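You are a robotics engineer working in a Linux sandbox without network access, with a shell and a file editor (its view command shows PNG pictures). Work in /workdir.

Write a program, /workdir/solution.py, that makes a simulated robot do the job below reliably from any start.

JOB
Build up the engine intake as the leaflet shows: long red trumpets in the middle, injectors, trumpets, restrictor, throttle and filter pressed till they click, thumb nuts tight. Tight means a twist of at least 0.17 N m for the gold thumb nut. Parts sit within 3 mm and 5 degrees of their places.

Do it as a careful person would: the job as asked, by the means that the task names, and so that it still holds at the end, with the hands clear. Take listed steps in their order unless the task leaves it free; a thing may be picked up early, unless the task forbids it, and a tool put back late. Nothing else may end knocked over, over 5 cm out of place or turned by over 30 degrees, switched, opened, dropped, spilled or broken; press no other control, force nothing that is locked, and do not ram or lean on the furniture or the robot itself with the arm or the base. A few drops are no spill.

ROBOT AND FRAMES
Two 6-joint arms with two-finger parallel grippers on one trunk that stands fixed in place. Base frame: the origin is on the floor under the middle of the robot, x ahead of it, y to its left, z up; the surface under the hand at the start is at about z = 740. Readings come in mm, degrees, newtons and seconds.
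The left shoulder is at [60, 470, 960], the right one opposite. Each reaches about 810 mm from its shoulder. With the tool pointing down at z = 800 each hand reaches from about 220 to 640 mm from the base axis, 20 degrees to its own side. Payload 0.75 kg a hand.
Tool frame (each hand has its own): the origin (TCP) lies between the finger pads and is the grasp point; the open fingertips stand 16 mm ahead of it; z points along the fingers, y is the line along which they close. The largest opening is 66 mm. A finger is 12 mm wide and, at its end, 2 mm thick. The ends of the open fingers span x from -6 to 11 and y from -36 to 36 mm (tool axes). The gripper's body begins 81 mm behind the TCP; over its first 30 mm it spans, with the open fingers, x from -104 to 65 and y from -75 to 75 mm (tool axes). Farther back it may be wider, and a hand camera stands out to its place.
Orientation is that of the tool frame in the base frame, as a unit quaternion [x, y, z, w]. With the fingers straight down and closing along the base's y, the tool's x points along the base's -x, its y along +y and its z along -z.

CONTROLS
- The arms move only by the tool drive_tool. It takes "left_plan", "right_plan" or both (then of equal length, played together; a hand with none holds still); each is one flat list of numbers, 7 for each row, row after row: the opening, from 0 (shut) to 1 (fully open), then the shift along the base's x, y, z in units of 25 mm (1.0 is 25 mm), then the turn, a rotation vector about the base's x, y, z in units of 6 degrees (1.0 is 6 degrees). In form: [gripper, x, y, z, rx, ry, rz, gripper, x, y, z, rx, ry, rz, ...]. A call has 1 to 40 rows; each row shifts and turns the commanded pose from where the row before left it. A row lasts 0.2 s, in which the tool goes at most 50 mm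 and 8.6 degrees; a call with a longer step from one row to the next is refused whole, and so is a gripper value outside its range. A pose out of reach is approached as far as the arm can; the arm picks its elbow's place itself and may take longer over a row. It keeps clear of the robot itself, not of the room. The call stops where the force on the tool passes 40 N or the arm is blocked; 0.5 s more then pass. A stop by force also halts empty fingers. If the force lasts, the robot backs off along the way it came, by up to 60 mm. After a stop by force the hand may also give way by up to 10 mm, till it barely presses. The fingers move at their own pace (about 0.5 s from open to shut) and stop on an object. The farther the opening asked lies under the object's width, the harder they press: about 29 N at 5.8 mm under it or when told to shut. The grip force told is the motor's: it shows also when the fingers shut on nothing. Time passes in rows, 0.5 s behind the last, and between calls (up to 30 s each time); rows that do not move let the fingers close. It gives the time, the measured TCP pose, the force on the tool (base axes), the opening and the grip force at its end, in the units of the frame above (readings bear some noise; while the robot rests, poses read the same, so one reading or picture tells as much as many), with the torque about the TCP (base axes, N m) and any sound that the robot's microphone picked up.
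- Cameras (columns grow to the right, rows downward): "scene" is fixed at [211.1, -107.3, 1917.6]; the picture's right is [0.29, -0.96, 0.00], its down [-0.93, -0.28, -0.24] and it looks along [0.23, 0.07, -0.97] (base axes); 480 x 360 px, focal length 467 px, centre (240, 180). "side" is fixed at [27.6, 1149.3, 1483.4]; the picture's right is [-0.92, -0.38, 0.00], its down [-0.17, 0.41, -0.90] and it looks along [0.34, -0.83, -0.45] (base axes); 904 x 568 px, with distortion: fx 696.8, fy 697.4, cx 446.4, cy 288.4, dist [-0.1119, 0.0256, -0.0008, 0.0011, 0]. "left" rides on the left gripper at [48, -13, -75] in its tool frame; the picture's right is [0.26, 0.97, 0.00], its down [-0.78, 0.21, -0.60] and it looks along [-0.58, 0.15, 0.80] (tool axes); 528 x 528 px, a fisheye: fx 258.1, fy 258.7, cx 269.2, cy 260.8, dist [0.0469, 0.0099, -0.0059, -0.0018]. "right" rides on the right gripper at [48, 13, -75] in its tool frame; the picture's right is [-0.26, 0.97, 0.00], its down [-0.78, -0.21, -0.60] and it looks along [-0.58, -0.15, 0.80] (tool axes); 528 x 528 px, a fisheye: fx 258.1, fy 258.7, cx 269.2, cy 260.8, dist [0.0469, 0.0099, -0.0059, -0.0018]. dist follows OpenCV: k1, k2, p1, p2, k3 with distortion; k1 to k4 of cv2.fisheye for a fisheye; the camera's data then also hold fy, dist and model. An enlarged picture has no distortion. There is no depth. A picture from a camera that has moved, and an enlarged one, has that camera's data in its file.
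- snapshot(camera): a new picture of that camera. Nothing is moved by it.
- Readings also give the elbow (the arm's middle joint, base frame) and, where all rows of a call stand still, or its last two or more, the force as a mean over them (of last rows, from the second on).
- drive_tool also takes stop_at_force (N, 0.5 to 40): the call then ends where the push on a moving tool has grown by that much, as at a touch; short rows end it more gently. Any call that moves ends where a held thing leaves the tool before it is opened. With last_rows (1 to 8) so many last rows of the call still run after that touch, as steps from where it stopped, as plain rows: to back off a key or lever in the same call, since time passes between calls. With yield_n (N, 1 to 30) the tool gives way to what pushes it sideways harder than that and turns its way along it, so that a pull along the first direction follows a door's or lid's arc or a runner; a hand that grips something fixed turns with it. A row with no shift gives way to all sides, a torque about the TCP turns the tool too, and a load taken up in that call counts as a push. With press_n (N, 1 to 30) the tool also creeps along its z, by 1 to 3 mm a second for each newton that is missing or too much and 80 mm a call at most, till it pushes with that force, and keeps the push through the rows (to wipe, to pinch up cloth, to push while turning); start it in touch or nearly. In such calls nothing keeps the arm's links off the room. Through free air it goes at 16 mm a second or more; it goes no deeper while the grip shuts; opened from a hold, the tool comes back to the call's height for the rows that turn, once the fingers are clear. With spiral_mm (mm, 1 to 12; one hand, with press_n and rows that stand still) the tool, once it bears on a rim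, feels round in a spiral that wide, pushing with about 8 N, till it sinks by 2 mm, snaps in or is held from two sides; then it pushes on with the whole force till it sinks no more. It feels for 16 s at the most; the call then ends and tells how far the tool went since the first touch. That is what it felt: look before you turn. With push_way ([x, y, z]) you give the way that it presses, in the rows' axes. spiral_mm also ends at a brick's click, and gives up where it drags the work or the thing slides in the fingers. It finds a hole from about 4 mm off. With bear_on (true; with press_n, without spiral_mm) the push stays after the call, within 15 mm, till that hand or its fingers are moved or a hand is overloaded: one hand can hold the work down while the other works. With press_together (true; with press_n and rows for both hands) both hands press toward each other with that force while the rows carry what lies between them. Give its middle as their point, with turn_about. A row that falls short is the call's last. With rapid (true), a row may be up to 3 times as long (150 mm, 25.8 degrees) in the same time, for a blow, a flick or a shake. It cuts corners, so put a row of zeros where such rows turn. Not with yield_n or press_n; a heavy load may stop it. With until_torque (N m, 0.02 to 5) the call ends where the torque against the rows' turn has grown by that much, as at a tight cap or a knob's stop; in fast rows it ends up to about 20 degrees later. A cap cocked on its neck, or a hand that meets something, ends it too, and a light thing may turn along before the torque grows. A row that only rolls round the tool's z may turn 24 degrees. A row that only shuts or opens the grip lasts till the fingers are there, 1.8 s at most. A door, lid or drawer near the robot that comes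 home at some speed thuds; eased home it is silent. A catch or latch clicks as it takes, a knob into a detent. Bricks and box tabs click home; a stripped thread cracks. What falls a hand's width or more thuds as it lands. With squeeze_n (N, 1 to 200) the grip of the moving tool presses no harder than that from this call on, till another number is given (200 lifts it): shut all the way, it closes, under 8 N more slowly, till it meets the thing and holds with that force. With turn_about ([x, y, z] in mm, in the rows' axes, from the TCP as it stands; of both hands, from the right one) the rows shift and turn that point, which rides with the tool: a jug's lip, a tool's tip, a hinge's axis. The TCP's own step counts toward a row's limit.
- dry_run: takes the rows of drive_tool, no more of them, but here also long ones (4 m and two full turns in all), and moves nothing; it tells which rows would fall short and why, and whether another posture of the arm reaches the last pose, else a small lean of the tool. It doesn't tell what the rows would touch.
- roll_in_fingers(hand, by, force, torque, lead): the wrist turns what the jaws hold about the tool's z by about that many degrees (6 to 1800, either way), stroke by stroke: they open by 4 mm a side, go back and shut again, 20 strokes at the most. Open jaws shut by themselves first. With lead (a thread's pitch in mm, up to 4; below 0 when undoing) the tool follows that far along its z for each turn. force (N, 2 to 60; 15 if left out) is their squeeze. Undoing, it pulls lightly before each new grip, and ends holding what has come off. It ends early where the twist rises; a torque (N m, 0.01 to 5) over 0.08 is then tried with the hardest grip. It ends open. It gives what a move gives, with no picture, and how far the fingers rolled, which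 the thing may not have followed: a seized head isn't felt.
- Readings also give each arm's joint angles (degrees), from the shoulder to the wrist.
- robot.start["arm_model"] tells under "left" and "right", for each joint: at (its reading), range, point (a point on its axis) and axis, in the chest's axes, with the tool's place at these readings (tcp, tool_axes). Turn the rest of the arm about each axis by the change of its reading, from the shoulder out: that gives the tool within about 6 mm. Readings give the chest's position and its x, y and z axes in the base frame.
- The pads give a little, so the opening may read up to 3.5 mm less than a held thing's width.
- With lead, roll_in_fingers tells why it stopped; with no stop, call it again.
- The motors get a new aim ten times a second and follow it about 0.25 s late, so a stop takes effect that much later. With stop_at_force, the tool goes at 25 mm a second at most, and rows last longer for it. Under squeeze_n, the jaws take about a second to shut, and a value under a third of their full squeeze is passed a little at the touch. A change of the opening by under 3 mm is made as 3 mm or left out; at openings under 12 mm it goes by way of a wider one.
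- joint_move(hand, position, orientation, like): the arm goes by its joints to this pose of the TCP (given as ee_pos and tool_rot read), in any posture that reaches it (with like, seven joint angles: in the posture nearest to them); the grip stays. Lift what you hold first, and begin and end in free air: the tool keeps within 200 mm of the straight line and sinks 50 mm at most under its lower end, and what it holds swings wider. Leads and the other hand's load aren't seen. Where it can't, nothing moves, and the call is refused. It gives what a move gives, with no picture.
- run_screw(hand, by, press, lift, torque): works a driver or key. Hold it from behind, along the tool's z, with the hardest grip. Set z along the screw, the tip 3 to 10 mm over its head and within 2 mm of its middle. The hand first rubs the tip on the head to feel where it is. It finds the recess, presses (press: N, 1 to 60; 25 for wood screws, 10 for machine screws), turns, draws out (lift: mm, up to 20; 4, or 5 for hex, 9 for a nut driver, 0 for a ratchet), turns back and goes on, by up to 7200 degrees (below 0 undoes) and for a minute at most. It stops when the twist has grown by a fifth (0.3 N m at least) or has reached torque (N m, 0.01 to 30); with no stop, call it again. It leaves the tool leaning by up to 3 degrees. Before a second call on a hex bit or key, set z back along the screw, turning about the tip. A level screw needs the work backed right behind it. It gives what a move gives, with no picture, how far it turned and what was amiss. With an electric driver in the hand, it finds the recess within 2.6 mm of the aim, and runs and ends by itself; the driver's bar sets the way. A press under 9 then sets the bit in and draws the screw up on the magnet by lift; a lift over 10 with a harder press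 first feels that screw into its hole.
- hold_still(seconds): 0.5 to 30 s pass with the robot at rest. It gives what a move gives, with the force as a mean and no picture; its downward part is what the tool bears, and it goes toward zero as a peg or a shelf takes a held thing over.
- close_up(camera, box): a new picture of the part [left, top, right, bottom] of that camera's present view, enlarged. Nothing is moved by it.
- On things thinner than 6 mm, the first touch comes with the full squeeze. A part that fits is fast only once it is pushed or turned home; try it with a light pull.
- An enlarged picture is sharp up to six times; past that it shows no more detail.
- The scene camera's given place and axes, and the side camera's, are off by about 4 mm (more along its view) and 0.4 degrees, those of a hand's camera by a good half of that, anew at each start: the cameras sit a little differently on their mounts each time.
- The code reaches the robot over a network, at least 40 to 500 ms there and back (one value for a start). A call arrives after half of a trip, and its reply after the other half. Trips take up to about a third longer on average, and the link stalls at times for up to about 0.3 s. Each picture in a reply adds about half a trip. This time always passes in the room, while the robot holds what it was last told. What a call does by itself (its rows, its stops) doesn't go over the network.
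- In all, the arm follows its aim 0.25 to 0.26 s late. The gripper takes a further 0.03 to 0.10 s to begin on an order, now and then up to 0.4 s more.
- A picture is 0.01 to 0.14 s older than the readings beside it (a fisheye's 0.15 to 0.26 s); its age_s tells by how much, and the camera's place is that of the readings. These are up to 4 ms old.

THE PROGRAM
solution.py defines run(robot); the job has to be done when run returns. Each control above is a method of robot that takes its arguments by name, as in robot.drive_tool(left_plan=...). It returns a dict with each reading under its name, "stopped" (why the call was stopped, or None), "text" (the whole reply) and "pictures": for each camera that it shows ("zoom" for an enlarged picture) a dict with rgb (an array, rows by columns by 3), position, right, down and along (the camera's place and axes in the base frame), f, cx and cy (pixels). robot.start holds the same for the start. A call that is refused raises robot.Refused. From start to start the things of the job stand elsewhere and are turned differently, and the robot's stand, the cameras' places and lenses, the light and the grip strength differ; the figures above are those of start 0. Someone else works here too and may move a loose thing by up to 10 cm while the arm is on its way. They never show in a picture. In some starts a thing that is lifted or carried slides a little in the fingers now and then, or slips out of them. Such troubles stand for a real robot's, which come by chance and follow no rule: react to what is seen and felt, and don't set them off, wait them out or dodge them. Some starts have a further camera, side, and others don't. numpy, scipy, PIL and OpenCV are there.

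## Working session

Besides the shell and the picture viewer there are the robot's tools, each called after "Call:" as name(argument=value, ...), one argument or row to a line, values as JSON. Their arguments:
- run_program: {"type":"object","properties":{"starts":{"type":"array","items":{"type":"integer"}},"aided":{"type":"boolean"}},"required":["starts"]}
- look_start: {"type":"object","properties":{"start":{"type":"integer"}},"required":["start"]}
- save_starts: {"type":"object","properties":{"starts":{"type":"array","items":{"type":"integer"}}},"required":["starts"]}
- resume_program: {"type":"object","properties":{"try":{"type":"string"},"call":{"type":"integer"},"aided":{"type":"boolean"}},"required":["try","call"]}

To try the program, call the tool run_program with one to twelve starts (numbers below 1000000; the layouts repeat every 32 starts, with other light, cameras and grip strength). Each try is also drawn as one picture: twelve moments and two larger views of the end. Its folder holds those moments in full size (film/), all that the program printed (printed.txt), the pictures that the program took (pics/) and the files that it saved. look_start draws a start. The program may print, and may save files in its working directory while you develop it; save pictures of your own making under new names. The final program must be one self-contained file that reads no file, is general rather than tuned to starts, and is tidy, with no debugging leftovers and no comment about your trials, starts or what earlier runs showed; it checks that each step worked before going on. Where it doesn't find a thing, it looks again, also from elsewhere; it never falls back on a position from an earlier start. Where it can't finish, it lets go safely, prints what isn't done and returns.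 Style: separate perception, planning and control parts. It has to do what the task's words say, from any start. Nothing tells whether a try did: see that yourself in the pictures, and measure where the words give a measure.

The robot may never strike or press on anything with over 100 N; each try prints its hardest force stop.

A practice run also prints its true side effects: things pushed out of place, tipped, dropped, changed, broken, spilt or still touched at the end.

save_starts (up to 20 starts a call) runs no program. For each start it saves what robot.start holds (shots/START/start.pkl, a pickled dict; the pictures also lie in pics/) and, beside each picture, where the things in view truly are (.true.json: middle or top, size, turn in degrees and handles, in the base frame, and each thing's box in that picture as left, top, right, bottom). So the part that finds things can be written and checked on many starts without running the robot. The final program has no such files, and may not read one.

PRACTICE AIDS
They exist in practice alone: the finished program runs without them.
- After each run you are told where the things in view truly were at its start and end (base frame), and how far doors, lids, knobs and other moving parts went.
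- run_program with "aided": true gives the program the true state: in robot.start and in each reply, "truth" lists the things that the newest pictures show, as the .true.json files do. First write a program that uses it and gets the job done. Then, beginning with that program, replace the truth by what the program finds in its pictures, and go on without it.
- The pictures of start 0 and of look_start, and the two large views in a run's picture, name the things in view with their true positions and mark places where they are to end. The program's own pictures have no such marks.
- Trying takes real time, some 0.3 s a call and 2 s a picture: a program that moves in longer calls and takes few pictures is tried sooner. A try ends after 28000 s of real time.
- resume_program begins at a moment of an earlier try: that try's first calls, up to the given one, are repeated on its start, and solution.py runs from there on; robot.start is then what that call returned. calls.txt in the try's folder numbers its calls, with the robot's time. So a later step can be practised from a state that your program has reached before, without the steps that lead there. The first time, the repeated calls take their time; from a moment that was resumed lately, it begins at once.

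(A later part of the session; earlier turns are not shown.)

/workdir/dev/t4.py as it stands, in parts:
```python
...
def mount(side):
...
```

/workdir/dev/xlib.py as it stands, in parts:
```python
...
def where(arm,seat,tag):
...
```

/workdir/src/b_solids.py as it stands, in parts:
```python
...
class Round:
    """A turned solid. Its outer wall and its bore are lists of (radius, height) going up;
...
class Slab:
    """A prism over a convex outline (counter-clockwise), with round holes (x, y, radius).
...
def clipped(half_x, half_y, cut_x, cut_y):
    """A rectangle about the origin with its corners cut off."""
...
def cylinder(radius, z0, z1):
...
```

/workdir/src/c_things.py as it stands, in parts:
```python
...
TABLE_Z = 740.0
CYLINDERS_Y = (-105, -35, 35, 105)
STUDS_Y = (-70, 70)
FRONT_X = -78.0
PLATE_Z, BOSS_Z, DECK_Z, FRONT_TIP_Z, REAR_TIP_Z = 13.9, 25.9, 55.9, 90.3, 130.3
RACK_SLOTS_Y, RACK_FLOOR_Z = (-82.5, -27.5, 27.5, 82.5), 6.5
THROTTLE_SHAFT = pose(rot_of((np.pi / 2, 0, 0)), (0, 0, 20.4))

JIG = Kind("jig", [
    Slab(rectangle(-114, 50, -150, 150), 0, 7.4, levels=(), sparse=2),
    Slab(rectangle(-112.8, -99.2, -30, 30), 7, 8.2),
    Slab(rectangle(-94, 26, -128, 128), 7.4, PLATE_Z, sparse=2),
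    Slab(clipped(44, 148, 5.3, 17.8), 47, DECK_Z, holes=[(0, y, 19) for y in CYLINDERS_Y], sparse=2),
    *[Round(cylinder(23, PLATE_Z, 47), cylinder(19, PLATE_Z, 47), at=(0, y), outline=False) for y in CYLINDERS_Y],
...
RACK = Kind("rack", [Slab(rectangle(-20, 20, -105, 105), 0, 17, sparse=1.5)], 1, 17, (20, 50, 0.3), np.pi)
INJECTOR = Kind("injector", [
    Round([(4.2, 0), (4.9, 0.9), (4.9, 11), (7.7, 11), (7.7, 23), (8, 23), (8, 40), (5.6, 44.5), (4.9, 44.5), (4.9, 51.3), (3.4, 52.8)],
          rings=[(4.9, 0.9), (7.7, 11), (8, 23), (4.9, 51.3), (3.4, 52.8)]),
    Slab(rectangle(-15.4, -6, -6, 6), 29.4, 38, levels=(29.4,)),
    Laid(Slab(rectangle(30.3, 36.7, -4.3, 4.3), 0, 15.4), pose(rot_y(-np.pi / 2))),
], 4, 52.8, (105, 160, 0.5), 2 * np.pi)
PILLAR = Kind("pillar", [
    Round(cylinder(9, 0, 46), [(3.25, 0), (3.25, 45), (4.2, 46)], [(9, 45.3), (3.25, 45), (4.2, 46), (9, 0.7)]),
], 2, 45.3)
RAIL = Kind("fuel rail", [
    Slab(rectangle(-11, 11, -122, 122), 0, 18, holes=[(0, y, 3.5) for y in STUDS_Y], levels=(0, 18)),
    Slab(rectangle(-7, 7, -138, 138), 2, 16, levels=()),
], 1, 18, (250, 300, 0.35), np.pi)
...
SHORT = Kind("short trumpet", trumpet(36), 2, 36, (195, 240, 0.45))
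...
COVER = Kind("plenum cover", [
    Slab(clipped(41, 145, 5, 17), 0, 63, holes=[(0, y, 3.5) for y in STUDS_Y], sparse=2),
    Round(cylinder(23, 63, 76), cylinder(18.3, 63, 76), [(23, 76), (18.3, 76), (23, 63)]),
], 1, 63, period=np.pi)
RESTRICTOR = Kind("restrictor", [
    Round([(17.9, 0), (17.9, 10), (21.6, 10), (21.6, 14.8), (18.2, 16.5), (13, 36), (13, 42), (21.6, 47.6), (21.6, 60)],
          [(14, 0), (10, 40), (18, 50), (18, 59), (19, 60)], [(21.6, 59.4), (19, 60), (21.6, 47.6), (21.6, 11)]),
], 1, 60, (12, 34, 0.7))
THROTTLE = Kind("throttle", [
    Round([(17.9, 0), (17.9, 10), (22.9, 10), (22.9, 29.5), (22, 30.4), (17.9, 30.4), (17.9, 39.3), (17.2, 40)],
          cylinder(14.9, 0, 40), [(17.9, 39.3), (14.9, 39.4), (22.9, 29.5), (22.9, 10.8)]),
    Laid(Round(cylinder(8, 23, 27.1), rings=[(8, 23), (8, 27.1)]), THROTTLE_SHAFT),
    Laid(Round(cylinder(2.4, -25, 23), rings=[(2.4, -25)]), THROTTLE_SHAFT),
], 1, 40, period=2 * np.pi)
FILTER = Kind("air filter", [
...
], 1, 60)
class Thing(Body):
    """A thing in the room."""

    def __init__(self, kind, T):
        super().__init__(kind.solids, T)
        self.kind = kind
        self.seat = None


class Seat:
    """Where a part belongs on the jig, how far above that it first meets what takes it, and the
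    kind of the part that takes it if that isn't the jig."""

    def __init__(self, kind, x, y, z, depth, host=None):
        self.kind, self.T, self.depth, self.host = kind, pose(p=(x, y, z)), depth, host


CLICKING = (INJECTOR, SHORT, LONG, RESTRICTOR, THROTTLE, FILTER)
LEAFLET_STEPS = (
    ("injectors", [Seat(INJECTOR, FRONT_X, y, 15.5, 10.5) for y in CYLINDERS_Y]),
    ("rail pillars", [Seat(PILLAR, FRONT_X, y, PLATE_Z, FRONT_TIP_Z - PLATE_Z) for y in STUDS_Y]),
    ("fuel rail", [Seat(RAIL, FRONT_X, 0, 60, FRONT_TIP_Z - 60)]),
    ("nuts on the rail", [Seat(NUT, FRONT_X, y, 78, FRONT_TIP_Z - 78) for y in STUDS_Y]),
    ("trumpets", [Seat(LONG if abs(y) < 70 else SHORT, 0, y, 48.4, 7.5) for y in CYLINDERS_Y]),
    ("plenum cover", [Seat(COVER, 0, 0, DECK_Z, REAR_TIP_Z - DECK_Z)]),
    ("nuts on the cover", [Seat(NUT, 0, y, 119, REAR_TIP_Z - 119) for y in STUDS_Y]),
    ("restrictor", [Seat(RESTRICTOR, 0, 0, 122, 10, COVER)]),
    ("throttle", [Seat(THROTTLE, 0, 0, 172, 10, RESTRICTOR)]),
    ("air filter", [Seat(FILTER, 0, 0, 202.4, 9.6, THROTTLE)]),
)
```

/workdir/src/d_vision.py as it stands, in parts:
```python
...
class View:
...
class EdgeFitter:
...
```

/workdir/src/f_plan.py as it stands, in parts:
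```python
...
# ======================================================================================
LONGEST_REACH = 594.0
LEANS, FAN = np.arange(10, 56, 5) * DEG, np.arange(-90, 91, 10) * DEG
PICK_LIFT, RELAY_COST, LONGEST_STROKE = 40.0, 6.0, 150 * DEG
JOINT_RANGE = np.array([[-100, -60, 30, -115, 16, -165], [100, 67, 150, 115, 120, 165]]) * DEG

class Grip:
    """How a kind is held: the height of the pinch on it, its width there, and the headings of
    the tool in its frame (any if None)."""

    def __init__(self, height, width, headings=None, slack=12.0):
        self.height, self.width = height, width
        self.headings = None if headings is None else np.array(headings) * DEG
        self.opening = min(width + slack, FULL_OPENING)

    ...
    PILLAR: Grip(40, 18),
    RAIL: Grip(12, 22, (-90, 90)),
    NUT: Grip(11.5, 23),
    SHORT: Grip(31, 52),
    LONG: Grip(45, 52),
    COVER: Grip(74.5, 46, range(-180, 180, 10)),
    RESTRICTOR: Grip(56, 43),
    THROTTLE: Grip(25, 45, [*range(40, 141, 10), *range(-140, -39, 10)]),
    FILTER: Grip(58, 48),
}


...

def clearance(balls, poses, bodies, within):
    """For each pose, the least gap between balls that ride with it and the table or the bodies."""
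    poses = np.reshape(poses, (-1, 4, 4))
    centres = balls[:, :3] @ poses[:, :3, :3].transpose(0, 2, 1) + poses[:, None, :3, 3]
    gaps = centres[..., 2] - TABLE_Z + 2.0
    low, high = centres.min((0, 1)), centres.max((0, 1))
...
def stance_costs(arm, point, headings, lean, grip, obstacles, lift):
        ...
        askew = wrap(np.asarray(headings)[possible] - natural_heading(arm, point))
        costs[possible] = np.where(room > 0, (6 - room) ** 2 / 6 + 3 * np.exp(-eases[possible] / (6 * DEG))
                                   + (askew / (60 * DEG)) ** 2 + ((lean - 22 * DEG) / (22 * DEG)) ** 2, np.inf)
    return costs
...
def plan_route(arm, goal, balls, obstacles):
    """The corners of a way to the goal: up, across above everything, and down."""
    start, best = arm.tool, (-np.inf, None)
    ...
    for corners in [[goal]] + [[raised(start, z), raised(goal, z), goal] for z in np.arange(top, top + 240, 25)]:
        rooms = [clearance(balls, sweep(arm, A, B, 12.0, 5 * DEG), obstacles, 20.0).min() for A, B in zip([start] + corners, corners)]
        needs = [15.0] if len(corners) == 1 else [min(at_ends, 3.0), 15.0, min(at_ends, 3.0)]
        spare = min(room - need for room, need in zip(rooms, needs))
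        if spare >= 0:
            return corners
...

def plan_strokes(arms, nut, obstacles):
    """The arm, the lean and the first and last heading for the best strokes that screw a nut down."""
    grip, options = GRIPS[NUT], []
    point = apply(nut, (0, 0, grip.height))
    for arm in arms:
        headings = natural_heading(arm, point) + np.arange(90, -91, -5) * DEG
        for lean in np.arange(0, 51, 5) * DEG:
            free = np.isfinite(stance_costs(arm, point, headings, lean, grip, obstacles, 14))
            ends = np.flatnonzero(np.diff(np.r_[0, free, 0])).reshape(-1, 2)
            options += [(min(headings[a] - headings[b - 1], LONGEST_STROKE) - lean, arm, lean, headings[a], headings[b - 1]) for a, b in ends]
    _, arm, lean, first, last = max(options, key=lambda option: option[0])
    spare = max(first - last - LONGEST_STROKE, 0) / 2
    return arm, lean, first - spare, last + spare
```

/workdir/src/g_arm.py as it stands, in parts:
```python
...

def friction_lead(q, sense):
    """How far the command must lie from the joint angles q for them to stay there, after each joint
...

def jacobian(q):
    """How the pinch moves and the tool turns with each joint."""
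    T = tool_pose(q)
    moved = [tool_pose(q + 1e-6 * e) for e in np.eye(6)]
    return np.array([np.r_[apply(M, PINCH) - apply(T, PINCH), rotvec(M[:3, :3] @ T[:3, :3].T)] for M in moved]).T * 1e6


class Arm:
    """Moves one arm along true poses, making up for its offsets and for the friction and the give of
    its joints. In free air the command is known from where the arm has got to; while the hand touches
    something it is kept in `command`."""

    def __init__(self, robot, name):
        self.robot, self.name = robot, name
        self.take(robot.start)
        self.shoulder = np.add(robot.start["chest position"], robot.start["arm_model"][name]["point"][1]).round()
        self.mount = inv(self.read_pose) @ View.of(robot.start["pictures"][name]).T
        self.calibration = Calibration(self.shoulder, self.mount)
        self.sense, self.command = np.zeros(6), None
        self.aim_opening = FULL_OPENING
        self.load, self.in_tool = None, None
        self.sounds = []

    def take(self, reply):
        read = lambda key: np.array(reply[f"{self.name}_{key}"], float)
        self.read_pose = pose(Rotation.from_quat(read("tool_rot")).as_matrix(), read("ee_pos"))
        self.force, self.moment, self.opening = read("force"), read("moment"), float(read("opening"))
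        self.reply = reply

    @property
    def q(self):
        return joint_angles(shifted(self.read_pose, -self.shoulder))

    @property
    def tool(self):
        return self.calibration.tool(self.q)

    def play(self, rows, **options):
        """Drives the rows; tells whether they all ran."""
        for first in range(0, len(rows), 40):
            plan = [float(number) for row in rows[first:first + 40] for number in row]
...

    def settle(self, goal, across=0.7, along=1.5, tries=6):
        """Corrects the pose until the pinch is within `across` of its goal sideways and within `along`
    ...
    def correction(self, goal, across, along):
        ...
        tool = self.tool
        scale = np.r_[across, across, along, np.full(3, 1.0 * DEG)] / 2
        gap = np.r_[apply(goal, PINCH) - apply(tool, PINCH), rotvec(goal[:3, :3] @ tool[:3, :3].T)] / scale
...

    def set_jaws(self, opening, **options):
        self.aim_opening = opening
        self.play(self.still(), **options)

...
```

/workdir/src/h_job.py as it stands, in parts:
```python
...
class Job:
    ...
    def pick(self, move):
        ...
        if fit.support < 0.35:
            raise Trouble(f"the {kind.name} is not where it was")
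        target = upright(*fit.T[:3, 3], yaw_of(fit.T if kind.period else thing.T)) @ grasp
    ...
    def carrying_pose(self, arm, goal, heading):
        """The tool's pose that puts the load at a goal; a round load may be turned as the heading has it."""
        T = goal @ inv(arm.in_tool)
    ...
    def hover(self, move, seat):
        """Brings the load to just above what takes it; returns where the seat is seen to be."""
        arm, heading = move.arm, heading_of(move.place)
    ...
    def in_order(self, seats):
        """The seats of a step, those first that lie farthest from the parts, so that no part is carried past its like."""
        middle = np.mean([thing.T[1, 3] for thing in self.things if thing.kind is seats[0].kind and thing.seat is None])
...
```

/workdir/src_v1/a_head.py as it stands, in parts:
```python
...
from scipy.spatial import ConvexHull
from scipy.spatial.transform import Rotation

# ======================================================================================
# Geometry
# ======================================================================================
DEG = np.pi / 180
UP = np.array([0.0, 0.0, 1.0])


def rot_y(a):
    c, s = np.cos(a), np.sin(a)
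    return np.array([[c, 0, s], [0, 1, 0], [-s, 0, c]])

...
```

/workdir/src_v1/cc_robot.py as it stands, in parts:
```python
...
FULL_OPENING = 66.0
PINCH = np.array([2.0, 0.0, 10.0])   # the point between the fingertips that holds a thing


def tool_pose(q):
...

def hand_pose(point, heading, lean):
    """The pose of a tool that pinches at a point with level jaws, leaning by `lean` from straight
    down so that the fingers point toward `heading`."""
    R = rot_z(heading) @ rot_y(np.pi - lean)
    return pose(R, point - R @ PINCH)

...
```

```bash
cd /workdir && cp -r src src_v2 && python - <<'EOF'
import re
def sub(path, old, new, count=1):
    s=open(path).read()
    assert old in s, (path, old[:60])
    open(path,'w').write(s.replace(old,new,count))
p='src/c_things.py'
sub(p,'(0, 0, 20.4))','(0, 0, 19.4))')
sub(p,'''    Slab(clipped(41, 145, 5, 17), 0, 63, holes=[(0, y, 3.5) for y in STUDS_Y], sparse=2),
    Round(cylinder(23, 63, 76), cylinder(18.3, 63, 76), [(23, 76), (18.3, 76), (23, 63)]),
], 1, 63, period=np.pi)''','''    Slab(clipped(41, 145, 5.2, 17.4), 0, 62, holes=[(0, y, 3.7) for y in STUDS_Y], sparse=2),
    Round([(23.1, 62), (23.1, 75), (21.9, 76)], [(18.2, 62), (18.2, 75), (19.2, 76)], [(23.1, 75), (21.9, 76), (18.2, 75), (23.1, 63)]),
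], 1, 62, period=np.pi)''')
sub(p,'''    Round([(17.9, 0), (17.9, 10), (21.6, 10), (21.6, 14.8), (18.2, 16.5), (13, 36), (13, 42), (21.6, 47.6), (21.6, 60)],
          [(14, 0), (10, 40), (18, 50), (18, 59), (19, 60)], [(21.6, 59.4), (19, 60), (21.6, 47.6), (21.6, 11)]),
], 1, 60, (12, 34, 0.7))''','''    Round([(17.9, 0), (17.9, 9), (21.8, 9), (21.8, 13.8), (18.2, 15.5), (13.1, 35), (13.1, 41), (21.9, 47), (21.9, 59)],
          [(14, 0), (10, 40), (18, 50), (18, 58), (19.4, 59)], [(21.9, 59), (19.4, 59), (21.9, 47), (21.8, 9.5)]),
], 1, 59, (12, 34, 0.7))''')
sub(p,'''    Round([(17.9, 0), (17.9, 10), (22.9, 10), (22.9, 29.5), (22, 30.4), (17.9, 30.4), (17.9, 39.3), (17.2, 40)],
          cylinder(14.9, 0, 40), [(17.9, 39.3), (14.9, 39.4), (22.9, 29.5), (22.9, 10.8)]),''','''    Round([(17.9, 0), (17.9, 9), (22.9, 9), (22.9, 28.5), (22, 29.4), (17.9, 29.4), (17.9, 38.3), (17.2, 39)],
          cylinder(14.9, 0, 39), [(17.9, 38.3), (14.9, 38.4), (22.9, 28.5), (22.9, 9.8)]),''')
sub(p,'], 1, 40, period=2 * np.pi)','], 1, 39, period=2 * np.pi)')
sub(p,'''    """A thing in the room."""

    def __init__(self, kind, T):
        super().__init__(kind.solids, T)
        self.kind = kind
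        self.seat = None
''','''    """A thing in the room. Once it is set on the jig it has a seat, and `move` is the transfer that
    brought it there."""

    def __init__(self, kind, T):
        super().__init__(kind.solids, T)
        self.kind = kind
        self.seat, self.move, self.clicked = None, None, False
''')
sub(p,'''    """Where a part belongs on the jig, how far above that it first meets what takes it, and the
    kind of the part that takes it if that isn't the jig."""

    def __init__(self, kind, x, y, z, depth, host=None):
        self.kind, self.T, self.depth, self.host = kind, pose(p=(x, y, z)), depth, host
''','''    """Where a part belongs on the jig. It first meets what takes it `depth` above that, and comes to
    `rest` above it till it is pressed or screwed home. host is the kind that takes it, if not the jig."""

    def __init__(self, kind, x, y, z, depth, rest=0.0, host=None):
        self.kind, self.T, self.depth, self.rest, self.host = kind, pose(p=(x, y, z)), depth, rest, host
''')
s=open(p).read()
s=s[:s.index('CLICKING =')]+'''LEAFLET_STEPS = (
    ("injectors", [Seat(INJECTOR, FRONT_X, y, 15.5, 10.5, 1.5) for y in CYLINDERS_Y]),
    ("rail pillars", [Seat(PILLAR, FRONT_X, y, PLATE_Z, FRONT_TIP_Z - PLATE_Z) for y in STUDS_Y]),
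    ("fuel rail", [Seat(RAIL, FRONT_X, 0, 60, FRONT_TIP_Z - 60)]),
    ("nuts on the rail", [Seat(NUT, FRONT_X, y, 78, FRONT_TIP_Z - 78, 6.3) for y in STUDS_Y]),
    ("trumpets", [Seat(LONG if abs(y) < 70 else SHORT, 0, y, 48, 8, 1.5) for y in CYLINDERS_Y]),
    ("plenum cover", [Seat(COVER, 0, 0, DECK_Z, REAR_TIP_Z - DECK_Z)]),
    ("nuts on the cover", [Seat(NUT, 0, y, 118, REAR_TIP_Z - 118, 6.3) for y in STUDS_Y]),
    ("restrictor", [Seat(RESTRICTOR, 0, 0, 123, 9, 1.5, COVER)]),
    ("throttle", [Seat(THROTTLE, 0, 0, 173, 9, 1.5, RESTRICTOR)]),
    ("air filter", [Seat(FILTER, 0, 0, 203, 9, 1.5, THROTTLE)]),
)


'''
open(p,'w').write(s)

p='src/cc_robot.py'
sub(p,'''def hand_pose(point, heading, lean):
    """The pose of a tool that pinches at a point with level jaws, leaning by `lean` from straight
    down so that the fingers point toward `heading`."""
    R = rot_z(heading) @ rot_y(np.pi - lean)
    return pose(R, point - R @ PINCH)''','''def hand_pose(point, heading, lean, spot=PINCH):
    """The pose of a tool that has its spot at a point and its jaws level, and leans by `lean` from
    straight down so that the fingers point toward `heading`."""
    R = rot_z(heading) @ rot_y(np.pi - lean)
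    return pose(R, point - R @ spot)''')
sub(p,'''holds a thing
''','''holds a thing
TIP = np.array([5.0, 0.0, 16.0])     # the point between the fingertips that presses on a thing
''')

p='src/f_plan.py'
sub(p,'LONGEST_REACH = 594.0','LONGEST_REACH = 582.0')
sub(p,'JOINT_RANGE = np.array([[-100, -60, 30,','EASY_ELBOW, LOOSE_TOP = 60 * DEG, TABLE_Z + 78\nJOINT_RANGE = np.array([[-100, -60, 36,')
sub(p,'''    """How a kind is held: the height of the pinch on it, its width there, and the headings of
    the tool in its frame (any if None)."""

    def __init__(self, height, width, headings=None, slack=12.0):
        self.height, self.width = height, width
''','''    """How a kind is held: the height of the pinch on it, its width there, the headings of the tool
    in its frame (any if None), and its weight (N)."""

    def __init__(self, height, width, headings=None, weight=0.4, slack=12.0):
        self.height, self.width, self.weight = height, width, weight
''')
sub(p,'''    RAIL: Grip(12, 22, (-90, 90)),''','''    RAIL: Grip(12, 22, (-90, 90), 1.3),''')
sub(p,'''    NUT: Grip(11.5, 23),''','''    NUT: Grip(11.5, 22.5, weight=0.1),''')
sub(p,'''range(-180, 180, 10)),
    RESTRICTOR: Grip(56, 43),
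    THROTTLE: Grip(25, 45, [*range(40, 141, 10), *range(-140, -39, 10)]),
    FILTER: Grip(58, 48),
}
''','''range(-180, 180, 10), 3.3),
    RESTRICTOR: Grip(55, 43.5),
    THROTTLE: Grip(24, 45.5, [*range(40, 141, 10), *range(-140, -39, 10)], 0.9),
    FILTER: Grip(58, 44, slack=17),
}
# The kinds that click: the push (N) that the grip passes on without sliding, and for a push from above
# the height of the fingertips on the part and the opening on the way there and in the push.
PRESSES = {
    INJECTOR: (20, 44, 22, 0),
    SHORT: (8, 33.5, 36, 36),
    LONG: (8, 47.5, 36, 36),
    RESTRICTOR: (8, 56.5, 29, 29),
    THROTTLE: (8, 36.5, 23, 23),
    FILTER: (8, 63, 14, 14),
}
''')
sub(p,'''def clearance(balls, poses, bodies, within):
    """For each pose, the least gap between balls that ride with it and the table or the bodies."""''','''def stretch(arm, T):
    """How much straighter than is good the elbow is at a pose; there the friction shows as a large force."""
    return max(EASY_ELBOW - arm.calibration.joints(T)[2], 0)


def clearance(balls, poses, bodies, within, floor=TABLE_Z - 2):
    """For each pose, the least gap between balls that ride with it and the floor or the bodies."""''')
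sub(p,'gaps = centres[..., 2] - TABLE_Z + 2.0','gaps = centres[..., 2] - floor')
sub(p,'''        costs[possible] = np.where(room > 0, (6 - room) ** 2 / 6 + 3 * np.exp(-eases[possible] / (6 * DEG))
''','''        strain = np.array([max(stretch(arm, poses[k]), stretch(arm, shifted(poses[k], lift * UP))) for k in possible])
        costs[possible] = np.where(room > 0, (6 - room) ** 2 / 6 + 3 * np.exp(-eases[possible] / (6 * DEG))
                                   + (1 + grip.weight) * (strain / (14 * DEG)) ** 2
''')
sub(p,'''    """The corners of a way to the goal: up, across above everything, and down."""''','''    """The corners of a way to the goal: up, across above all that stands or may stand there, and down."""''')
sub(p,'''        rooms = [clearance(balls, sweep(arm, A, B, 12.0, 5 * DEG), obstacles, 20.0).min() for A, B in zip([start] + corners, corners)]
        needs = [15.0] if len(corners) == 1 else [min(at_ends, 3.0), 15.0, min(at_ends, 3.0)]
        spare = min(room - need for room, need in zip(rooms, needs))
''','''        across, upright_leg = (15.0, LOOSE_TOP - 10), (min(at_ends, 3.0), TABLE_Z - 2)
        needs = [across] if len(corners) == 1 else [upright_leg, across, upright_leg]
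        spare = min(clearance(balls, sweep(arm, A, B, 12.0, 5 * DEG), obstacles, 20.0, floor).min() - need
                    for A, B, (need, floor) in zip([start] + corners, corners, needs))
''')
s=open(p).read()
s=s[:s.index('def plan_strokes')]+'''def plan_strokes(arms, nut, obstacles):
    """The arm, the lean and the first and last heading for the best strokes that screw a nut down."""
    grip, options = GRIPS[NUT], []
    point = apply(nut, (0, 0, grip.height))
    for arm, lean in itertools.product(arms, np.arange(0, 56, 5) * DEG):
        headings = natural_heading(arm, point) + np.arange(90, -91, -5) * DEG
        free = np.isfinite(stance_costs(arm, point, headings, lean, grip, obstacles, 14))
        strains = np.array([stretch(arm, hand_pose(point, heading, lean)) for heading in headings])
        for strain in np.arange(0, 21, 4) * DEG:
            for a, b in np.flatnonzero(np.diff(np.r_[0, free & (strains <= strain), 0])).reshape(-1, 2):
                span = min(headings[a] - headings[b - 1], LONGEST_STROKE)
                merit = np.log(span + 1e-6) - lean / (80 * DEG) - (strain / (16 * DEG)) ** 2
                options.append((merit, arm, lean, (headings[a] + headings[b - 1]) / 2, span))
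    if not options:
        raise Trouble("no hand can get at the nut")
    _, arm, lean, middle, span = max(options, key=lambda option: option[0])
    return arm, lean, middle + span / 2, middle - span / 2
'''
open(p,'w').write(s)

p='src/a_head.py'
sub(p,'''from scipy.spatial.transform import Rotation

''','''from scipy.spatial.transform import Rotation


class Mishap(Exception):
    """Something that went wrong and may come right with a new look and a new try."""


class Trouble(Exception):
    """Something that keeps the job from going on."""


''')

p='src/g_arm.py'
s=open(p).read()
a=s.index('def friction_lead'); b=s.index('    def settle(')
s=s[:a]+'''def jacobian(q):
    """How the pinch moves and the tool turns with each joint."""
    T = tool_pose(q)
    moved = [tool_pose(q + 1e-6 * e) for e in np.eye(6)]
    turn = lambda D: np.array([D[2, 1], D[0, 2], D[1, 0]])
    return np.array([np.r_[apply(M, PINCH) - apply(T, PINCH), turn(M[:3, :3] @ T[:3, :3].T)] for M in moved]).T * 1e6


def give(q, down):
    """How far the joints give under a force (N) that presses the pinch down."""
    return -down * jacobian(q)[2] / STIFFNESS


def friction_lead(q, sense, weight):
    """How far the command must lie from the joint angles q for them to stay there with a weight (N) in
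    the hand, after each joint has last moved in the given sense (-1 to 1). Friction grows with the load."""
    load, sag = 6.3 * np.sin(q[1] + ELBOW_OFFSET) + 2.4 * np.sin(q[1] + q[2]) + 1.4, give(q, weight)
    band = np.array([0.07, 0.1 * load, 0.4, 0.08, 0.1, 0.08]) * DEG + 0.55 * np.abs(sag)
    return band * sense - np.array([0, 0.155 * load, 0.37, 0, 0, 0]) * DEG - sag


class Arm:
    """Moves one arm along true poses, making up for its offsets and for the friction and the give of
    its joints. In free air the command lies `lead` from where the arm has got to; while the hand
    touches something it is kept in `command`."""

    def __init__(self, robot, name):
        self.robot, self.name = robot, name
        self.take(robot.start)
        self.shoulder = np.add(robot.start["chest position"], robot.start["arm_model"][name]["point"][1]).round()
        self.mount = inv(self.read_pose) @ View.of(robot.start["pictures"][name]).T
        self.calibration = Calibration(self.shoulder, self.mount)
        self.sense, self.lead, self.command = np.zeros(6), np.zeros(6), None
        self.aim_opening = FULL_OPENING
        self.load, self.in_tool = None, None
        self.sounds = []

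    def take(self, reply):
        read = lambda key: np.array(reply[f"{self.name}_{key}"], float)
        self.read_pose = pose(Rotation.from_quat(read("tool_rot")).as_matrix(), read("ee_pos"))
        self.force, self.moment, self.opening = read("force"), read("moment"), float(read("opening"))
        self.reply, self.stopped = reply, reply.get("stopped") or ""

    @property
    def q(self):
        return joint_angles(shifted(self.read_pose, -self.shoulder))

    @property
    def tool(self):
        return self.calibration.tool(self.q)

    def holds(self, kind):
        return abs(self.opening - GRIPS[kind].width + 1) < 0.22 * GRIPS[kind].width + 1

    def play(self, rows, **options):
        """Drives the rows; tells whether they all ran."""
        for first in range(0, len(rows), 40):
            plan = [float(number) for row in rows[first:first + 40] for number in row]
            self.take(self.robot.drive_tool(**{f"{self.name}_plan": plan}, **options))
            self.sounds.append(str(self.reply.get("heard")))
            if self.stopped:
                self.command = self.q if "now the measured one" in self.stopped else None
                break
        if self.load and not self.holds(self.load.kind):
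            raise Mishap(f"the {self.load.kind.name} has left the fingers")
        return not self.stopped

    def still(self, count=1):
        return [[self.aim_opening / FULL_OPENING, 0, 0, 0, 0, 0, 0]] * count

    def present_command(self):
        return self.q + self.lead if self.command is None else self.command

    def send(self, commands, lead, touching=False, rest=1, **options):
        """Takes the command through these joint angles, one to a row."""
        poses, rows = [tool_pose(q) for q in [self.present_command(), *commands]], []
        for A, B in zip(poses, poses[1:]):
            shift, turn = B[:3, 3] - A[:3, 3], rotvec(B[:3, :3] @ A[:3, :3].T)
            parts = int(max(length(shift) / 49.5, length(turn) / (8.5 * DEG))) + 1
            rows += [[self.aim_opening / FULL_OPENING, *shift / (25 * parts), *turn / (6 * DEG * parts)]] * parts
        self.command, self.lead = commands[-1] if touching else None, lead
        return self.play(rows + self.still(rest), **options)

    def go(self, joints, down=0.0, **options):
        """Takes the arm through these joint angles, bearing down with a force (N) on what it touches."""
        commands, weight = [], GRIPS[self.load.kind].weight if self.load else 0.0
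        for last, q in zip([self.q, *joints], joints):
            self.sense = np.clip(self.sense + (q - last) / (0.03 * DEG), -1, 1)
            lead = friction_lead(q, self.sense, weight)
            commands.append(q + lead + give(q, down))
        return self.send(commands, lead, **options)

    def follow(self, poses, opening=None, **options):
        """Goes through poses, one to a row."""
        self.aim_opening = self.aim_opening if opening is None else opening
        return self.go([self.calibration.joints(T) for T in poses], **options)

    def slide(self, goal, step=ROW_SHIFT, **options):
        """Goes straight to a pose."""
        return self.follow(between(self.tool, goal, step), **options)

    def rise(self, height):
        return self.slide(shifted(self.tool, height * UP), 12)

    def swing(self, point, lean, heading, **options):
        """Turns the tool about the upright through a point that it pinches."""
        start = heading + wrap(heading_of(self.tool) - heading)
        headings = np.linspace(start, heading, int(abs(heading - start) / (8 * DEG)) + 2)[1:]
        return self.follow([hand_pose(point, h, lean) for h in headings], **options)

    def offset(self, goal):
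        """Where the foot of the load is, seen from its goal."""
        return (self.tool @ self.in_tool)[:3, 3] - goal[:3, 3]

    def push(self, force, rows=3):
        """Bears down on what the hand touches with a force (N); with none, the arm relaxes."""
        q, start = self.q, self.present_command()
        self.sense = np.clip(give(q, force) / (0.5 * DEG), -1, 1)
        lead = friction_lead(q, self.sense, 0.0)
        goal = q + lead + give(q, force)
        return self.send([start + (goal - start) * k / rows for k in range(1, rows + 1)], lead, touching=True, rest=2)

    def feel_for_hole(self):
        """Lets the load feel its way from a rim into the hole."""
        self.play(self.still(5), press_n=8, push_way=[0, 0, -1], spiral_mm=3)

'''+s[b:]
s=s.replace('np.full(3, 1.0 * DEG)] / 2','np.full(3, 1.3 * DEG)] / 2')
s=s.replace('''    def set_jaws(self, opening, **options):
        self.aim_opening = opening
        self.play(self.still(), **options)''','''    def set_jaws(self, opening):
        self.aim_opening = opening
        self.play(self.still())''')
open(p,'w').write(s)
EOF
cat > src/h_bench.py <<'EOF'


# ======================================================================================
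# Perception: what is where
# ======================================================================================
LOOSE_KINDS = (RAIL, RACK, COVER, SHORT, LONG, RESTRICTOR, NUT, FILTER, THROTTLE, PILLAR)
SEEN = 0.36   # the least support of a fit that counts


class Bench:
    """What is known of the things on the table, and the looks that keep it up to date."""

    def __init__(self, robot):
        self.robot = robot
        self.things, self.jig, self.leaflet, self.table = [], None, None, None

    def others(self, *left_out):
        return [thing for thing in self.things if thing not in left_out]

    def loose(self, kind):
        return [thing for thing in self.things if thing.kind is kind and thing.seat is None]

    def occupant(self, seat):
        return next((thing for thing in self.things if thing.seat is seat), None)

    def scene_view(self):
        whole = View.of(self.robot.start["pictures"]["scene"])
        tile = whole.size / 3 + 2
        area = whole.project(np.array([(x, y, TABLE_Z) for x in np.arange(220, 800, 20) for y in np.arange(-540, 541, 20)], float))
        tiles = []
        for corner in itertools.product(*[np.linspace(0, size - side, 3) for size, side in zip(whole.size, tile)]):
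            if ((area > corner) & (area < corner + tile)).all(1).any():
                box = [float(v) for v in (*corner, *(corner + tile))]
                tiles.append(View.of(self.robot.close_up(camera="scene", box=box)["pictures"]["zoom"]))
        return plan_view(tiles)

    def survey(self):
        """Finds the loose things anew, and at first the fixed ones. The arms have to be out of the way."""
        survey = Survey(self.scene_view())
        if self.jig is None:
            self.jig = next(iter(survey.find(JIG, [], 1)), None)
            if self.jig is None:
                raise Mishap("the jig wasn't found")
            self.table, self.leaflet = survey.table_top(), survey.find_leaflet(self.jig)
        self.things = [self.jig, self.leaflet] + [thing for thing in self.things if thing.seat]
        for kind in LOOSE_KINDS:
            missing = kind.count - sum(thing.kind is kind for thing in self.things)
            self.things += survey.find(kind, self.things, missing) if missing else []
        for rack in self.loose(RACK):
            self.things += survey.find_injectors(rack)

    def sight_jig(self, arm, shift, turn_deg):
        """Learns from a look at the jig where the hand truly is."""
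        view, q = arm.look()
        tool = arm.calibration.tool(q)
        hiders = [fingers(tool, arm.opening)] + self.others(self.jig)
        fit = EdgeFitter(view, JIG.solids, self.jig.T, spread(shift, turn_deg), pivot=tool, hiders=hiders, step=2.0).run(5)
        if fit.support > SEEN:
            arm.calibration.learn(q, fit, self.jig.T)

    def inspect(self, arm, thing, sigma, around=None, radius=None):
        """Fits a thing that the hand is above."""
        kind = thing.kind
        view, q = arm.look(apply(thing.T, around or (0, 0, kind.height / 2)), radius or length(kind.high - kind.low) / 2 + 2.5 * sigma[0])
        hiders = [fingers(arm.calibration.tool(q), arm.opening)] + self.others(thing)
        return EdgeFitter(view, kind.solids, thing.T, sigma, hiders=hiders).run()

    def check_load(self, arm):
        """Looks how the load lies in the fingers."""
        kind = arm.load.kind
        for doubt in (1, 3):
            view, q = arm.look(apply(arm.tool @ arm.in_tool, (0, 0, kind.height / 2)), length(kind.high - kind.low) / 2 + 6 * doubt)
            tool = arm.calibration.tool(q)
            hiders = [fingers(tool, arm.opening)] + self.others(arm.load)
            fit = EdgeFitter(view, kind.solids, tool @ arm.in_tool, spread((2, 1, 2), (1.5, 3, 1.5)) * doubt,
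                             pivot=tool @ pose(p=PINCH), hiders=hiders).run()
            if fit.support > SEEN:
                arm.in_tool, arm.load.T = inv(tool) @ fit.T, fit.T
                return
        raise Mishap(f"the {kind.name} doesn't show in the fingers")

    def find_seat(self, arm, seat):
        """Where a seat is, after a look at the part that takes it."""
        goal = self.jig.T @ seat.T
        for host in (thing for thing in self.things if thing.kind is seat.host):
            mouth = (0, 0, host.kind.height)
            fit = self.inspect(arm, host, spread((1.5, 1.5, 1.5), (0.3, 0.3, 0.5 if host.kind.period else 0)), mouth, 45)
            if fit.support > SEEN:
                goal = shifted(goal, apply(fit.T, mouth) - apply(self.jig.T @ host.seat.T, mouth))
        return goal

    def check_seated(self, arm, part):
        """Looks at a part that was set on the jig; returns how far it stands above its seat."""
        goal, turn = self.jig.T @ part.seat.T, 5 if part.kind is NUT else 2 if part.kind.period else 0
        for doubt in (1, 2):
            fit = self.inspect(arm, part, spread((1.2, 1.2, 2), (0.6, 0.6, turn)) * doubt)
            off = inv(goal) @ fit.T
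            if fit.support > SEEN and length(off[:2, 3]) < 3.5 and off[2, 3] < part.seat.rest + 3.5 and tilt_of(off) < 4 * DEG:
                part.T = upright(*fit.T[:3, 3], yaw_of(fit.T))
                return off[2, 3]
        part.seat = None
        raise Mishap(f"the {part.kind.name} isn't in its place")
EOF
git mv src/h_job.py src/i_job.py 2>/dev/null || rm src/h_job.py
cat > src/i_job.py <<'EOF'


# ======================================================================================
# The job
# ======================================================================================
# Where a hand looks at the jig from: x and y (toward its own side) from the jig, height, heading
# against the arm's own, and lean.
SIGHTING_STANCES = ((-130, 110, 215, 0, 15), (-170, 20, 200, 45, 30), (-60, 190, 190, -35, 35), (-150, 60, 185, 10, 38),
                    (-110, 150, 240, -40, 5), (-190, 90, 180, 50, 8), (-70, 60, 200, 0, 28))
PUSHES = (8, 14, 20, 25, 29, 32)   # N
TIGHT_TWIST = 0.2                  # N m beyond what a free stroke takes


class Job:
    def __init__(self, robot):
        self.arms = [Arm(robot, name) for name in ("left", "right")]
        self.bench = Bench(robot)
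        self.done = []

    # ---- moving about

    def travel(self, arm, goal, opening=None):
        balls = hand_balls(max(arm.opening, opening or 0), arm.mount[:3, 3])
        if arm.load:
            balls = np.vstack([balls, load_balls(arm.load.kind, arm.in_tool)])
        for _ in range(3):
            corners, poses = plan_route(arm, goal, balls, self.bench.others(arm.load)), []
            for A, B in zip([arm.tool] + corners, corners):
                if length(twist_of(inv(A) @ B) / spread(3, 1)) > 1 or B is goal:
                    poses += sweep(arm, A, B, ROW_SHIFT, ROW_TURN) + [B]
            if arm.follow(poses[:-1], opening):
                return
            arm.rise(20)
        raise Mishap(f"the {arm.name} arm was stopped on its way")

    def park(self, *arms):
        for arm in arms:
            side = np.sign(arm.shoulder[1])
            parked = hand_pose(np.array([230, side * 680, 1080.0]), side * 45 * DEG, 10 * DEG)
            if length(arm.tool[:3, 3] - parked[:3, 3]) > 40:
                self.travel(arm, parked)

    def make_room(self, arm):
        self.park(*[other for other in self.arms if other is not arm])

    def calibrate(self, arm):
        self.make_room(arm)
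        side = np.sign(arm.shoulder[1])
        for x, y, z, heading, lean in SIGHTING_STANCES:
            point = apply(self.bench.jig.T, (x, side * y, z))
            T = hand_pose(point, natural_heading(arm, point) + side * heading * DEG, lean * DEG)
            self.travel(arm, from_polar(arm, polar(arm, T)), FULL_OPENING)
            self.bench.sight_jig(arm, *((8, 3) if len(arm.calibration.sightings) < 2 else (4, 1.5)))
        if len(arm.calibration.sightings) < 4:
            raise Mishap(f"the {arm.name} hand doesn't see the jig")

    # ---- taking and setting down

    def pick(self, move):
        arm, thing, kind = move.arm, move.thing, move.thing.kind
        self.make_room(arm)
        grasp = inv(thing.T) @ move.pick
        self.travel(arm, shifted(move.pick, PICK_LIFT * UP), GRIPS[kind].opening)
        fit = self.bench.inspect(arm, thing, spread((4, 4, 2), (0.3, 0.3, 5 if kind is NUT else 2 if kind.period else 0)))
        if fit.support < SEEN:
            raise Mishap(f"the {kind.name} is not where it was")
        target = upright(*fit.T[:3, 3], yaw_of(fit.T if kind.period else thing.T)) @ grasp
        thing.T = move.origin = upright(*fit.T[:3, 3], yaw_of(fit.T))
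        move.pick = target
        arm.slide(shifted(target, 4 * UP), 15)
        arm.settle(target, 1.0, 1.2)
        arm.set_jaws(0)
        if not arm.holds(kind):
            arm.set_jaws(GRIPS[kind].opening)
            raise Mishap(f"the fingers missed the {kind.name}")
        arm.load, arm.in_tool, thing.move = thing, inv(arm.tool) @ thing.T, move
        arm.rise(PICK_LIFT + 5)
        self.bench.check_load(arm)

    def carrying_pose(self, arm, goal, heading):
        """The tool's pose that puts the load at a goal; a round load may be turned as the heading has it."""
        period = arm.load.kind.period
        turn = wrap(heading - heading_of(goal @ inv(arm.in_tool)))
        turn = np.round(turn / period) * period if period else turn
        return goal @ upright(0, 0, 0, turn) @ inv(arm.in_tool)

    def lower(self, arm, goal, gap):
        """Lets the load down to a gap above its goal, giving way sideways; tells whether it got there."""
        R = arm.tool[:3, :3]
        while True:
            before = arm.offset(goal)
            point = apply(arm.tool, PINCH) - np.r_[np.clip(before[:2], -0.7, 0.7), min(before[2] - gap + 3, 20)]
            arm.slide(pose(R, point - R @ PINCH), 3, touching=True)
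            if not gap + 2 < arm.offset(goal)[2] < before[2] - 2.5:
                return arm.offset(goal)[2] <= gap + 2

    def release(self, arm):
        thing = arm.load
        arm.push(0)
        arm.load = None
        arm.set_jaws(GRIPS[thing.kind].opening)
        arm.rise(PICK_LIFT)

    def put_down(self, arm, goal, heading):
        thing = arm.load
        self.travel(arm, shifted(self.carrying_pose(arm, goal, heading), 22 * UP))
        self.bench.check_load(arm)
        above = shifted(self.carrying_pose(arm, goal, heading), (14 if thing.kind is INJECTOR else 6) * UP)
        arm.slide(above, 8)
        arm.settle(above, 1.0, 2.0)
        self.lower(arm, goal, -1)
        T = arm.tool @ arm.in_tool
        thing.T = upright(*T[:2, 3], goal[2, 3], yaw_of(T))
        self.release(arm)

    # ---- fitting parts

    def hover(self, move, seat):
        """Brings the load to just above what takes it; returns where the seat is seen to be."""
        arm, heading = move.arm, heading_of(move.place)
        goal = self.bench.jig.T @ seat.T
        high = shifted(self.carrying_pose(arm, goal, heading), (seat.depth + 16) * UP)
        if length(arm.offset(goal)[:2]) > 10:
            self.travel(arm, high)
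        else:
            arm.slide(high, 8)
        self.bench.check_load(arm)
        self.bench.sight_jig(arm, 2, 0.7)
        goal = self.bench.find_seat(arm, seat)
        low = shifted(self.carrying_pose(arm, goal, heading), (seat.depth + 5) * UP)
        arm.slide(low, 5)
        arm.settle(low, 0.6, 2.0)
        return goal

    def enter(self, arm, goal, seat):
        """Lets the load into its seat; tells whether it rests there."""
        if not self.lower(arm, goal, seat.depth - 4):
            arm.push(0)
            arm.feel_for_hole()
            arm.push(0)
        if arm.offset(goal)[2] > seat.depth - 2:
            return False
        self.lower(arm, goal, seat.rest)
        arm.push(5)
        self.bench.check_load(arm)
        off = inv(goal) @ arm.load.T
        return off[2, 3] < seat.rest + 3 and length(off[:2, 3]) < 3.5 and tilt_of(off) < 4 * DEG

    def press(self, arm, part, most):
        """Pushes down ever harder till the part clicks, the hand slides or `most` (N) is reached."""
        start = arm.tool[2, 3]
        for force in PUSHES:
            if arm.heard("snap") or force > most or arm.tool[2, 3] < start - 7:
                break
            arm.push(force)
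        part.clicked = arm.heard("snap")

    def insert(self, move, seat):
        arm, part = move.arm, move.thing
        for _ in range(4):
            goal = self.hover(move, seat)
            arm.sounds, part.seat = [], seat
            if self.enter(arm, goal, seat) or arm.heard("snap"):
                break
            arm.push(0)
            arm.rise(seat.depth + 10 - arm.offset(goal)[2])
            part.seat = None
        else:
            raise Mishap(f"the {part.kind.name} doesn't go in")
        if part.kind in PRESSES:
            self.press(arm, part, PRESSES[part.kind][0])
        part.T = shifted(goal, (0 if part.clicked else seat.rest) * UP)
        self.release(arm)

    def press_home(self, arm, part):
        """Presses a part that rests in its seat from above till it clicks."""
        _, height, opening, bearing = PRESSES[part.kind]
        T = hand_pose(apply(part.T, (0, 0, height)), heading_of(part.move.place), lean_of(part.move.place), TIP)
        arm.set_jaws(opening)
        arm.slide(shifted(T, 7 * UP), 8)
        arm.settle(shifted(T, 5 * UP), 0.7, 2.0)
        arm.sounds = []
        arm.slide(shifted(T, -(2 if bearing else 0) * UP), 2, touching=True)
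        if bearing != opening:
            arm.set_jaws(bearing)
        self.press(arm, part, PUSHES[-1])
        arm.push(0)
        if bearing != opening:
            arm.set_jaws(opening)
        arm.rise(PICK_LIFT)
        arm.set_jaws(GRIPS[part.kind].opening)
        if not part.clicked:
            raise Mishap(f"the {part.kind.name} didn't click")

    def stroke(self, arm, nut, lean, first, last):
        """Turns a nut by one stroke; returns the twist that it met at the end, or None if the stroke failed."""
        point = apply(nut.T, (0, 0, 10.5))
        T = hand_pose(point, first, lean)
        if arm.tool[2, 3] > T[2, 3] + 8:
            arm.slide(shifted(T, 3 * UP), 8)
        arm.settle(T, 1.5, 1.2)
        arm.set_jaws(0)
        twist = None
        if arm.holds(NUT):
            ran = arm.swing(point - 0.3 * UP, lean, last, down=4, touching=True, until_torque=0.3)
            if arm.holds(NUT) and (ran or "torque grew" in arm.stopped):
                twist = arm.moment[2] if ran else np.inf
            arm.push(0)
        arm.set_jaws(GRIPS[NUT].opening)
        arm.swing(point + 3 * UP, lean, first)
        return twist

    def screw_down(self, nut):
        arm, lean, first, last = plan_strokes(self.arms, nut.T, self.bench.others(nut))
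        self.make_room(arm)
        self.travel(arm, hand_pose(apply(nut.T, (0, 0, 35)), first, lean), GRIPS[NUT].opening)
        free, held_back = [], 0
        for _ in range(int(12 * 2 * np.pi / (first - last))):
            rise = self.bench.check_seated(arm, nut)
            twist = self.stroke(arm, nut, lean, first, last)
            if twist is None:
                continue
            if rise < 2.5 and twist > TIGHT_TWIST + (np.median(free) if free else 0.1):
                held_back += 1
                if held_back == 2:
                    arm.rise(PICK_LIFT)
                    return
            else:
                held_back = 0
                free += [twist] if np.isfinite(twist) else []
        raise Mishap("a nut didn't get tight")

    # ---- the steps

    def bring(self, seat):
        """Takes a part to its seat, by way of the table if no hand can do that in one go."""
        bench = self.bench
        for _ in range(3):
            if not bench.loose(seat.kind):
                raise Mishap(f"no {seat.kind.name} was found")
            move = Planner(self.arms, bench.things, bench.table).next_move(bench.loose(seat.kind), bench.jig.T @ seat.T, seat.depth + 12)
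            if move.arm is None:
                break
            self.pick(move)
            if move.goal[2, 3] > TABLE_Z + 5:
                return self.insert(move, seat)
            self.put_down(move.arm, move.goal, heading_of(move.place))
        raise Mishap(f"no hand can bring the {seat.kind.name} to its place")

    def fasten(self, part):
        """Makes sure that a part that was set on the jig is there, and presses or screws it home."""
        arm, above = part.move.arm, shifted(part.move.place, PICK_LIFT * UP)
        if length(arm.tool[:3, 3] - above[:3, 3]) > 25:
            self.make_room(arm)
            self.travel(arm, above, GRIPS[part.kind].opening)
        self.bench.check_seated(arm, part)
        if part.kind is NUT:
            self.screw_down(part)
        elif part.kind in PRESSES and not part.clicked:
            self.press_home(arm, part)
            self.bench.check_seated(arm, part)

    def install(self, seat):
        if self.bench.occupant(seat) is None:
            self.bring(seat)
        self.fasten(self.bench.occupant(seat))

    def empty_hands(self):
        """Puts back what the hands still hold, and takes them out of the way."""
        for arm in self.arms:
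            thing = arm.load
            if thing and thing.seat is None and arm.holds(thing.kind):
                self.put_down(arm, thing.move.origin, heading_of(thing.move.pick))
            elif thing:
                arm.load = None
                if thing.seat:
                    thing.T = shifted(self.bench.jig.T @ thing.seat.T, thing.seat.rest * UP)
                arm.push(0)
                arm.set_jaws(GRIPS[thing.kind].opening)
                arm.rise(PICK_LIFT)
        self.park(*self.arms)

    def look_round(self):
        self.empty_hands()
        self.bench.survey()

    def persist(self, step, *arguments):
        """Does a step; after a mishap it looks round and tries again."""
        for attempt in range(6):
            try:
                if attempt:
                    self.look_round()
                return step(*arguments)
            except Mishap as mishap:
                reason = str(mishap)
        raise Trouble(reason)

    def in_order(self, seats):
        """The seats of a step, those first that lie farthest from the parts, so that no part is carried past its like."""
        middle = np.mean([thing.T[1, 3] for thing in self.bench.loose(seats[0].kind)] or [0])
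        return sorted(seats, key=lambda seat: -abs((self.bench.jig.T @ seat.T)[1, 3] - middle))

    def prepare(self):
        self.persist(self.look_round)
        for arm in self.arms:
            self.persist(self.calibrate, arm)

    def do_step(self, name, seats):
        for seat in self.in_order(seats):
            self.persist(self.install, seat)
        self.done.append(name)


def run(robot):
    job = Job(robot)
    try:
        job.prepare()
        for name, seats in LEAFLET_STEPS:
            job.do_step(name, seats)
    except (Trouble, robot.Refused) as trouble:
        print(f"Stopped, as {trouble}. Not done:", ", ".join(name for name, _ in LEAFLET_STEPS if name not in job.done))
    try:
        job.empty_hands()
    except (Mishap, robot.Refused) as trouble:
        print(f"The hands are not clear, as {trouble}.")
EOF
cat dev/fl.py dev/vis.py; ls tmp/lay*
```

```text
from vis import *
KINDS={k.name.replace(' ','_'):k for k in list(globals().values()) if isinstance(k,Kind)}
def loadfit(pat):
    f=sorted(glob.glob('/workdir/runs/'+pat+'*.pkl'))[0]; d=pickle.load(open(f,'rb'))
    d['view']=View(cv2.imdecode(d['rgb'],1),d['T'],d['focal'],d['centre'],d['fisheye'])
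    d['hiders']=[Thing(KINDS[a.replace(' ','_')],T) if isinstance(a,str) else Body([Hull(c) for c in a],T) for a,T in d['hiders']]
    return d
def loadkeep(pat):
    f=sorted(glob.glob('/workdir/runs/'+pat+'*.pkl'))[0]; T,fo,c,fi=pickle.load(open(f,'rb'))
    return View(cv2.imread(f[:-4]+'.png')[...,::-1].copy(),T,fo,c,fi)
def profile(v,T,z0,z1,R,s=8,solids=None,gamma=0.7):
    e=apply(inv(T),v.T[:3,3]); d=np.array([-e[0],-e[1],0]); d/=length(d); u=np.array([d[1],-d[0],0])
    U,V=np.meshgrid(np.arange(-R*s,R*s+1)/s,np.arange(z1*s,z0*s-1,-1)/s)
    uv=v.project(apply(T,U[...,None]*u+V[...,None]*UP)).astype(np.float32)
    im=cv2.remap(v.rgb,uv,None,cv2.INTER_CUBIC); im=(255*(im/255.)**gamma).astype(np.uint8); g=im.copy()
    for r in range(-R//5*5+5,R+1,5): cv2.line(g,((r+R)*s,0),((r+R)*s,2000),(255,255,255)); cv2.putText(im,str(r),((r+R)*s-8,12),0,.4,(255,255,0)) if r%10==0 else 0
    for z in range(z0//5*5+5,z1,5): cv2.line(g,(0,(z1-z)*s),(2000,(z1-z)*s),(255,255,255)); cv2.putText(im,str(z),(0,(z1-z)*s),0,.4,(255,255,0)) if z%10==0 else 0
    im=cv2.addWeighted(im,.75,g,.25,0)
    if solids:
        F=EdgeFitter(v,solids,T,np.ones(6),step=0.7)
        if F.sample(np.zeros(6)):
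            P=F.points; t=-(e@d)/((P-e)@d); Q=e+(P-e)*t[:,None]
            for a,b in zip(Q@u,Q[:,2]): cv2.circle(im,(int((a+R)*s*16),int((z1-b)*s*16)),10,(255,0,255),-1,cv2.LINE_AA,4)
    return im
import sys,glob,pickle,time
sys.path.insert(0,'/workdir/dev')
from an import sheet,plot,perr,Cam,load,tri
import kin
for f in sorted(glob.glob('/workdir/src/*.py')): exec(compile(open(f).read(),f,'exec'))
np.set_printoptions(precision=2,suppress=True,linewidth=200)
def draw(view,fitter,fit,im=None,s=2,col=(255,0,255)):
    if im is None: im=cv2.resize(view.rgb,None,fx=s,fy=s,interpolation=cv2.INTER_CUBIC)
    if not hasattr(fitter,'points') or len(fitter.points)<1: return im
    uv,n,_=fitter.image(fit.twist); gap,st=fitter.offsets(uv,n,0.8)
    for p,g,w in zip(uv,gap,st):
        cv2.circle(im,tuple(np.round(((p+0.5)*s-0.5)*16).astype(int)),14,(0,255,0) if abs(g)<0.8 and w>0.4 else col,-1,cv2.LINE_AA,4)
    return im
tmp/lay0.pkl
tmp/lay1.pkl
tmp/lay10.pkl
tmp/lay11.pkl
tmp/lay2.pkl
tmp/lay3.pkl
tmp/lay4.pkl
tmp/lay5.pkl
tmp/lay6.pkl
tmp/lay7.pkl
tmp/lay8.pkl
tmp/lay9.pkl
```

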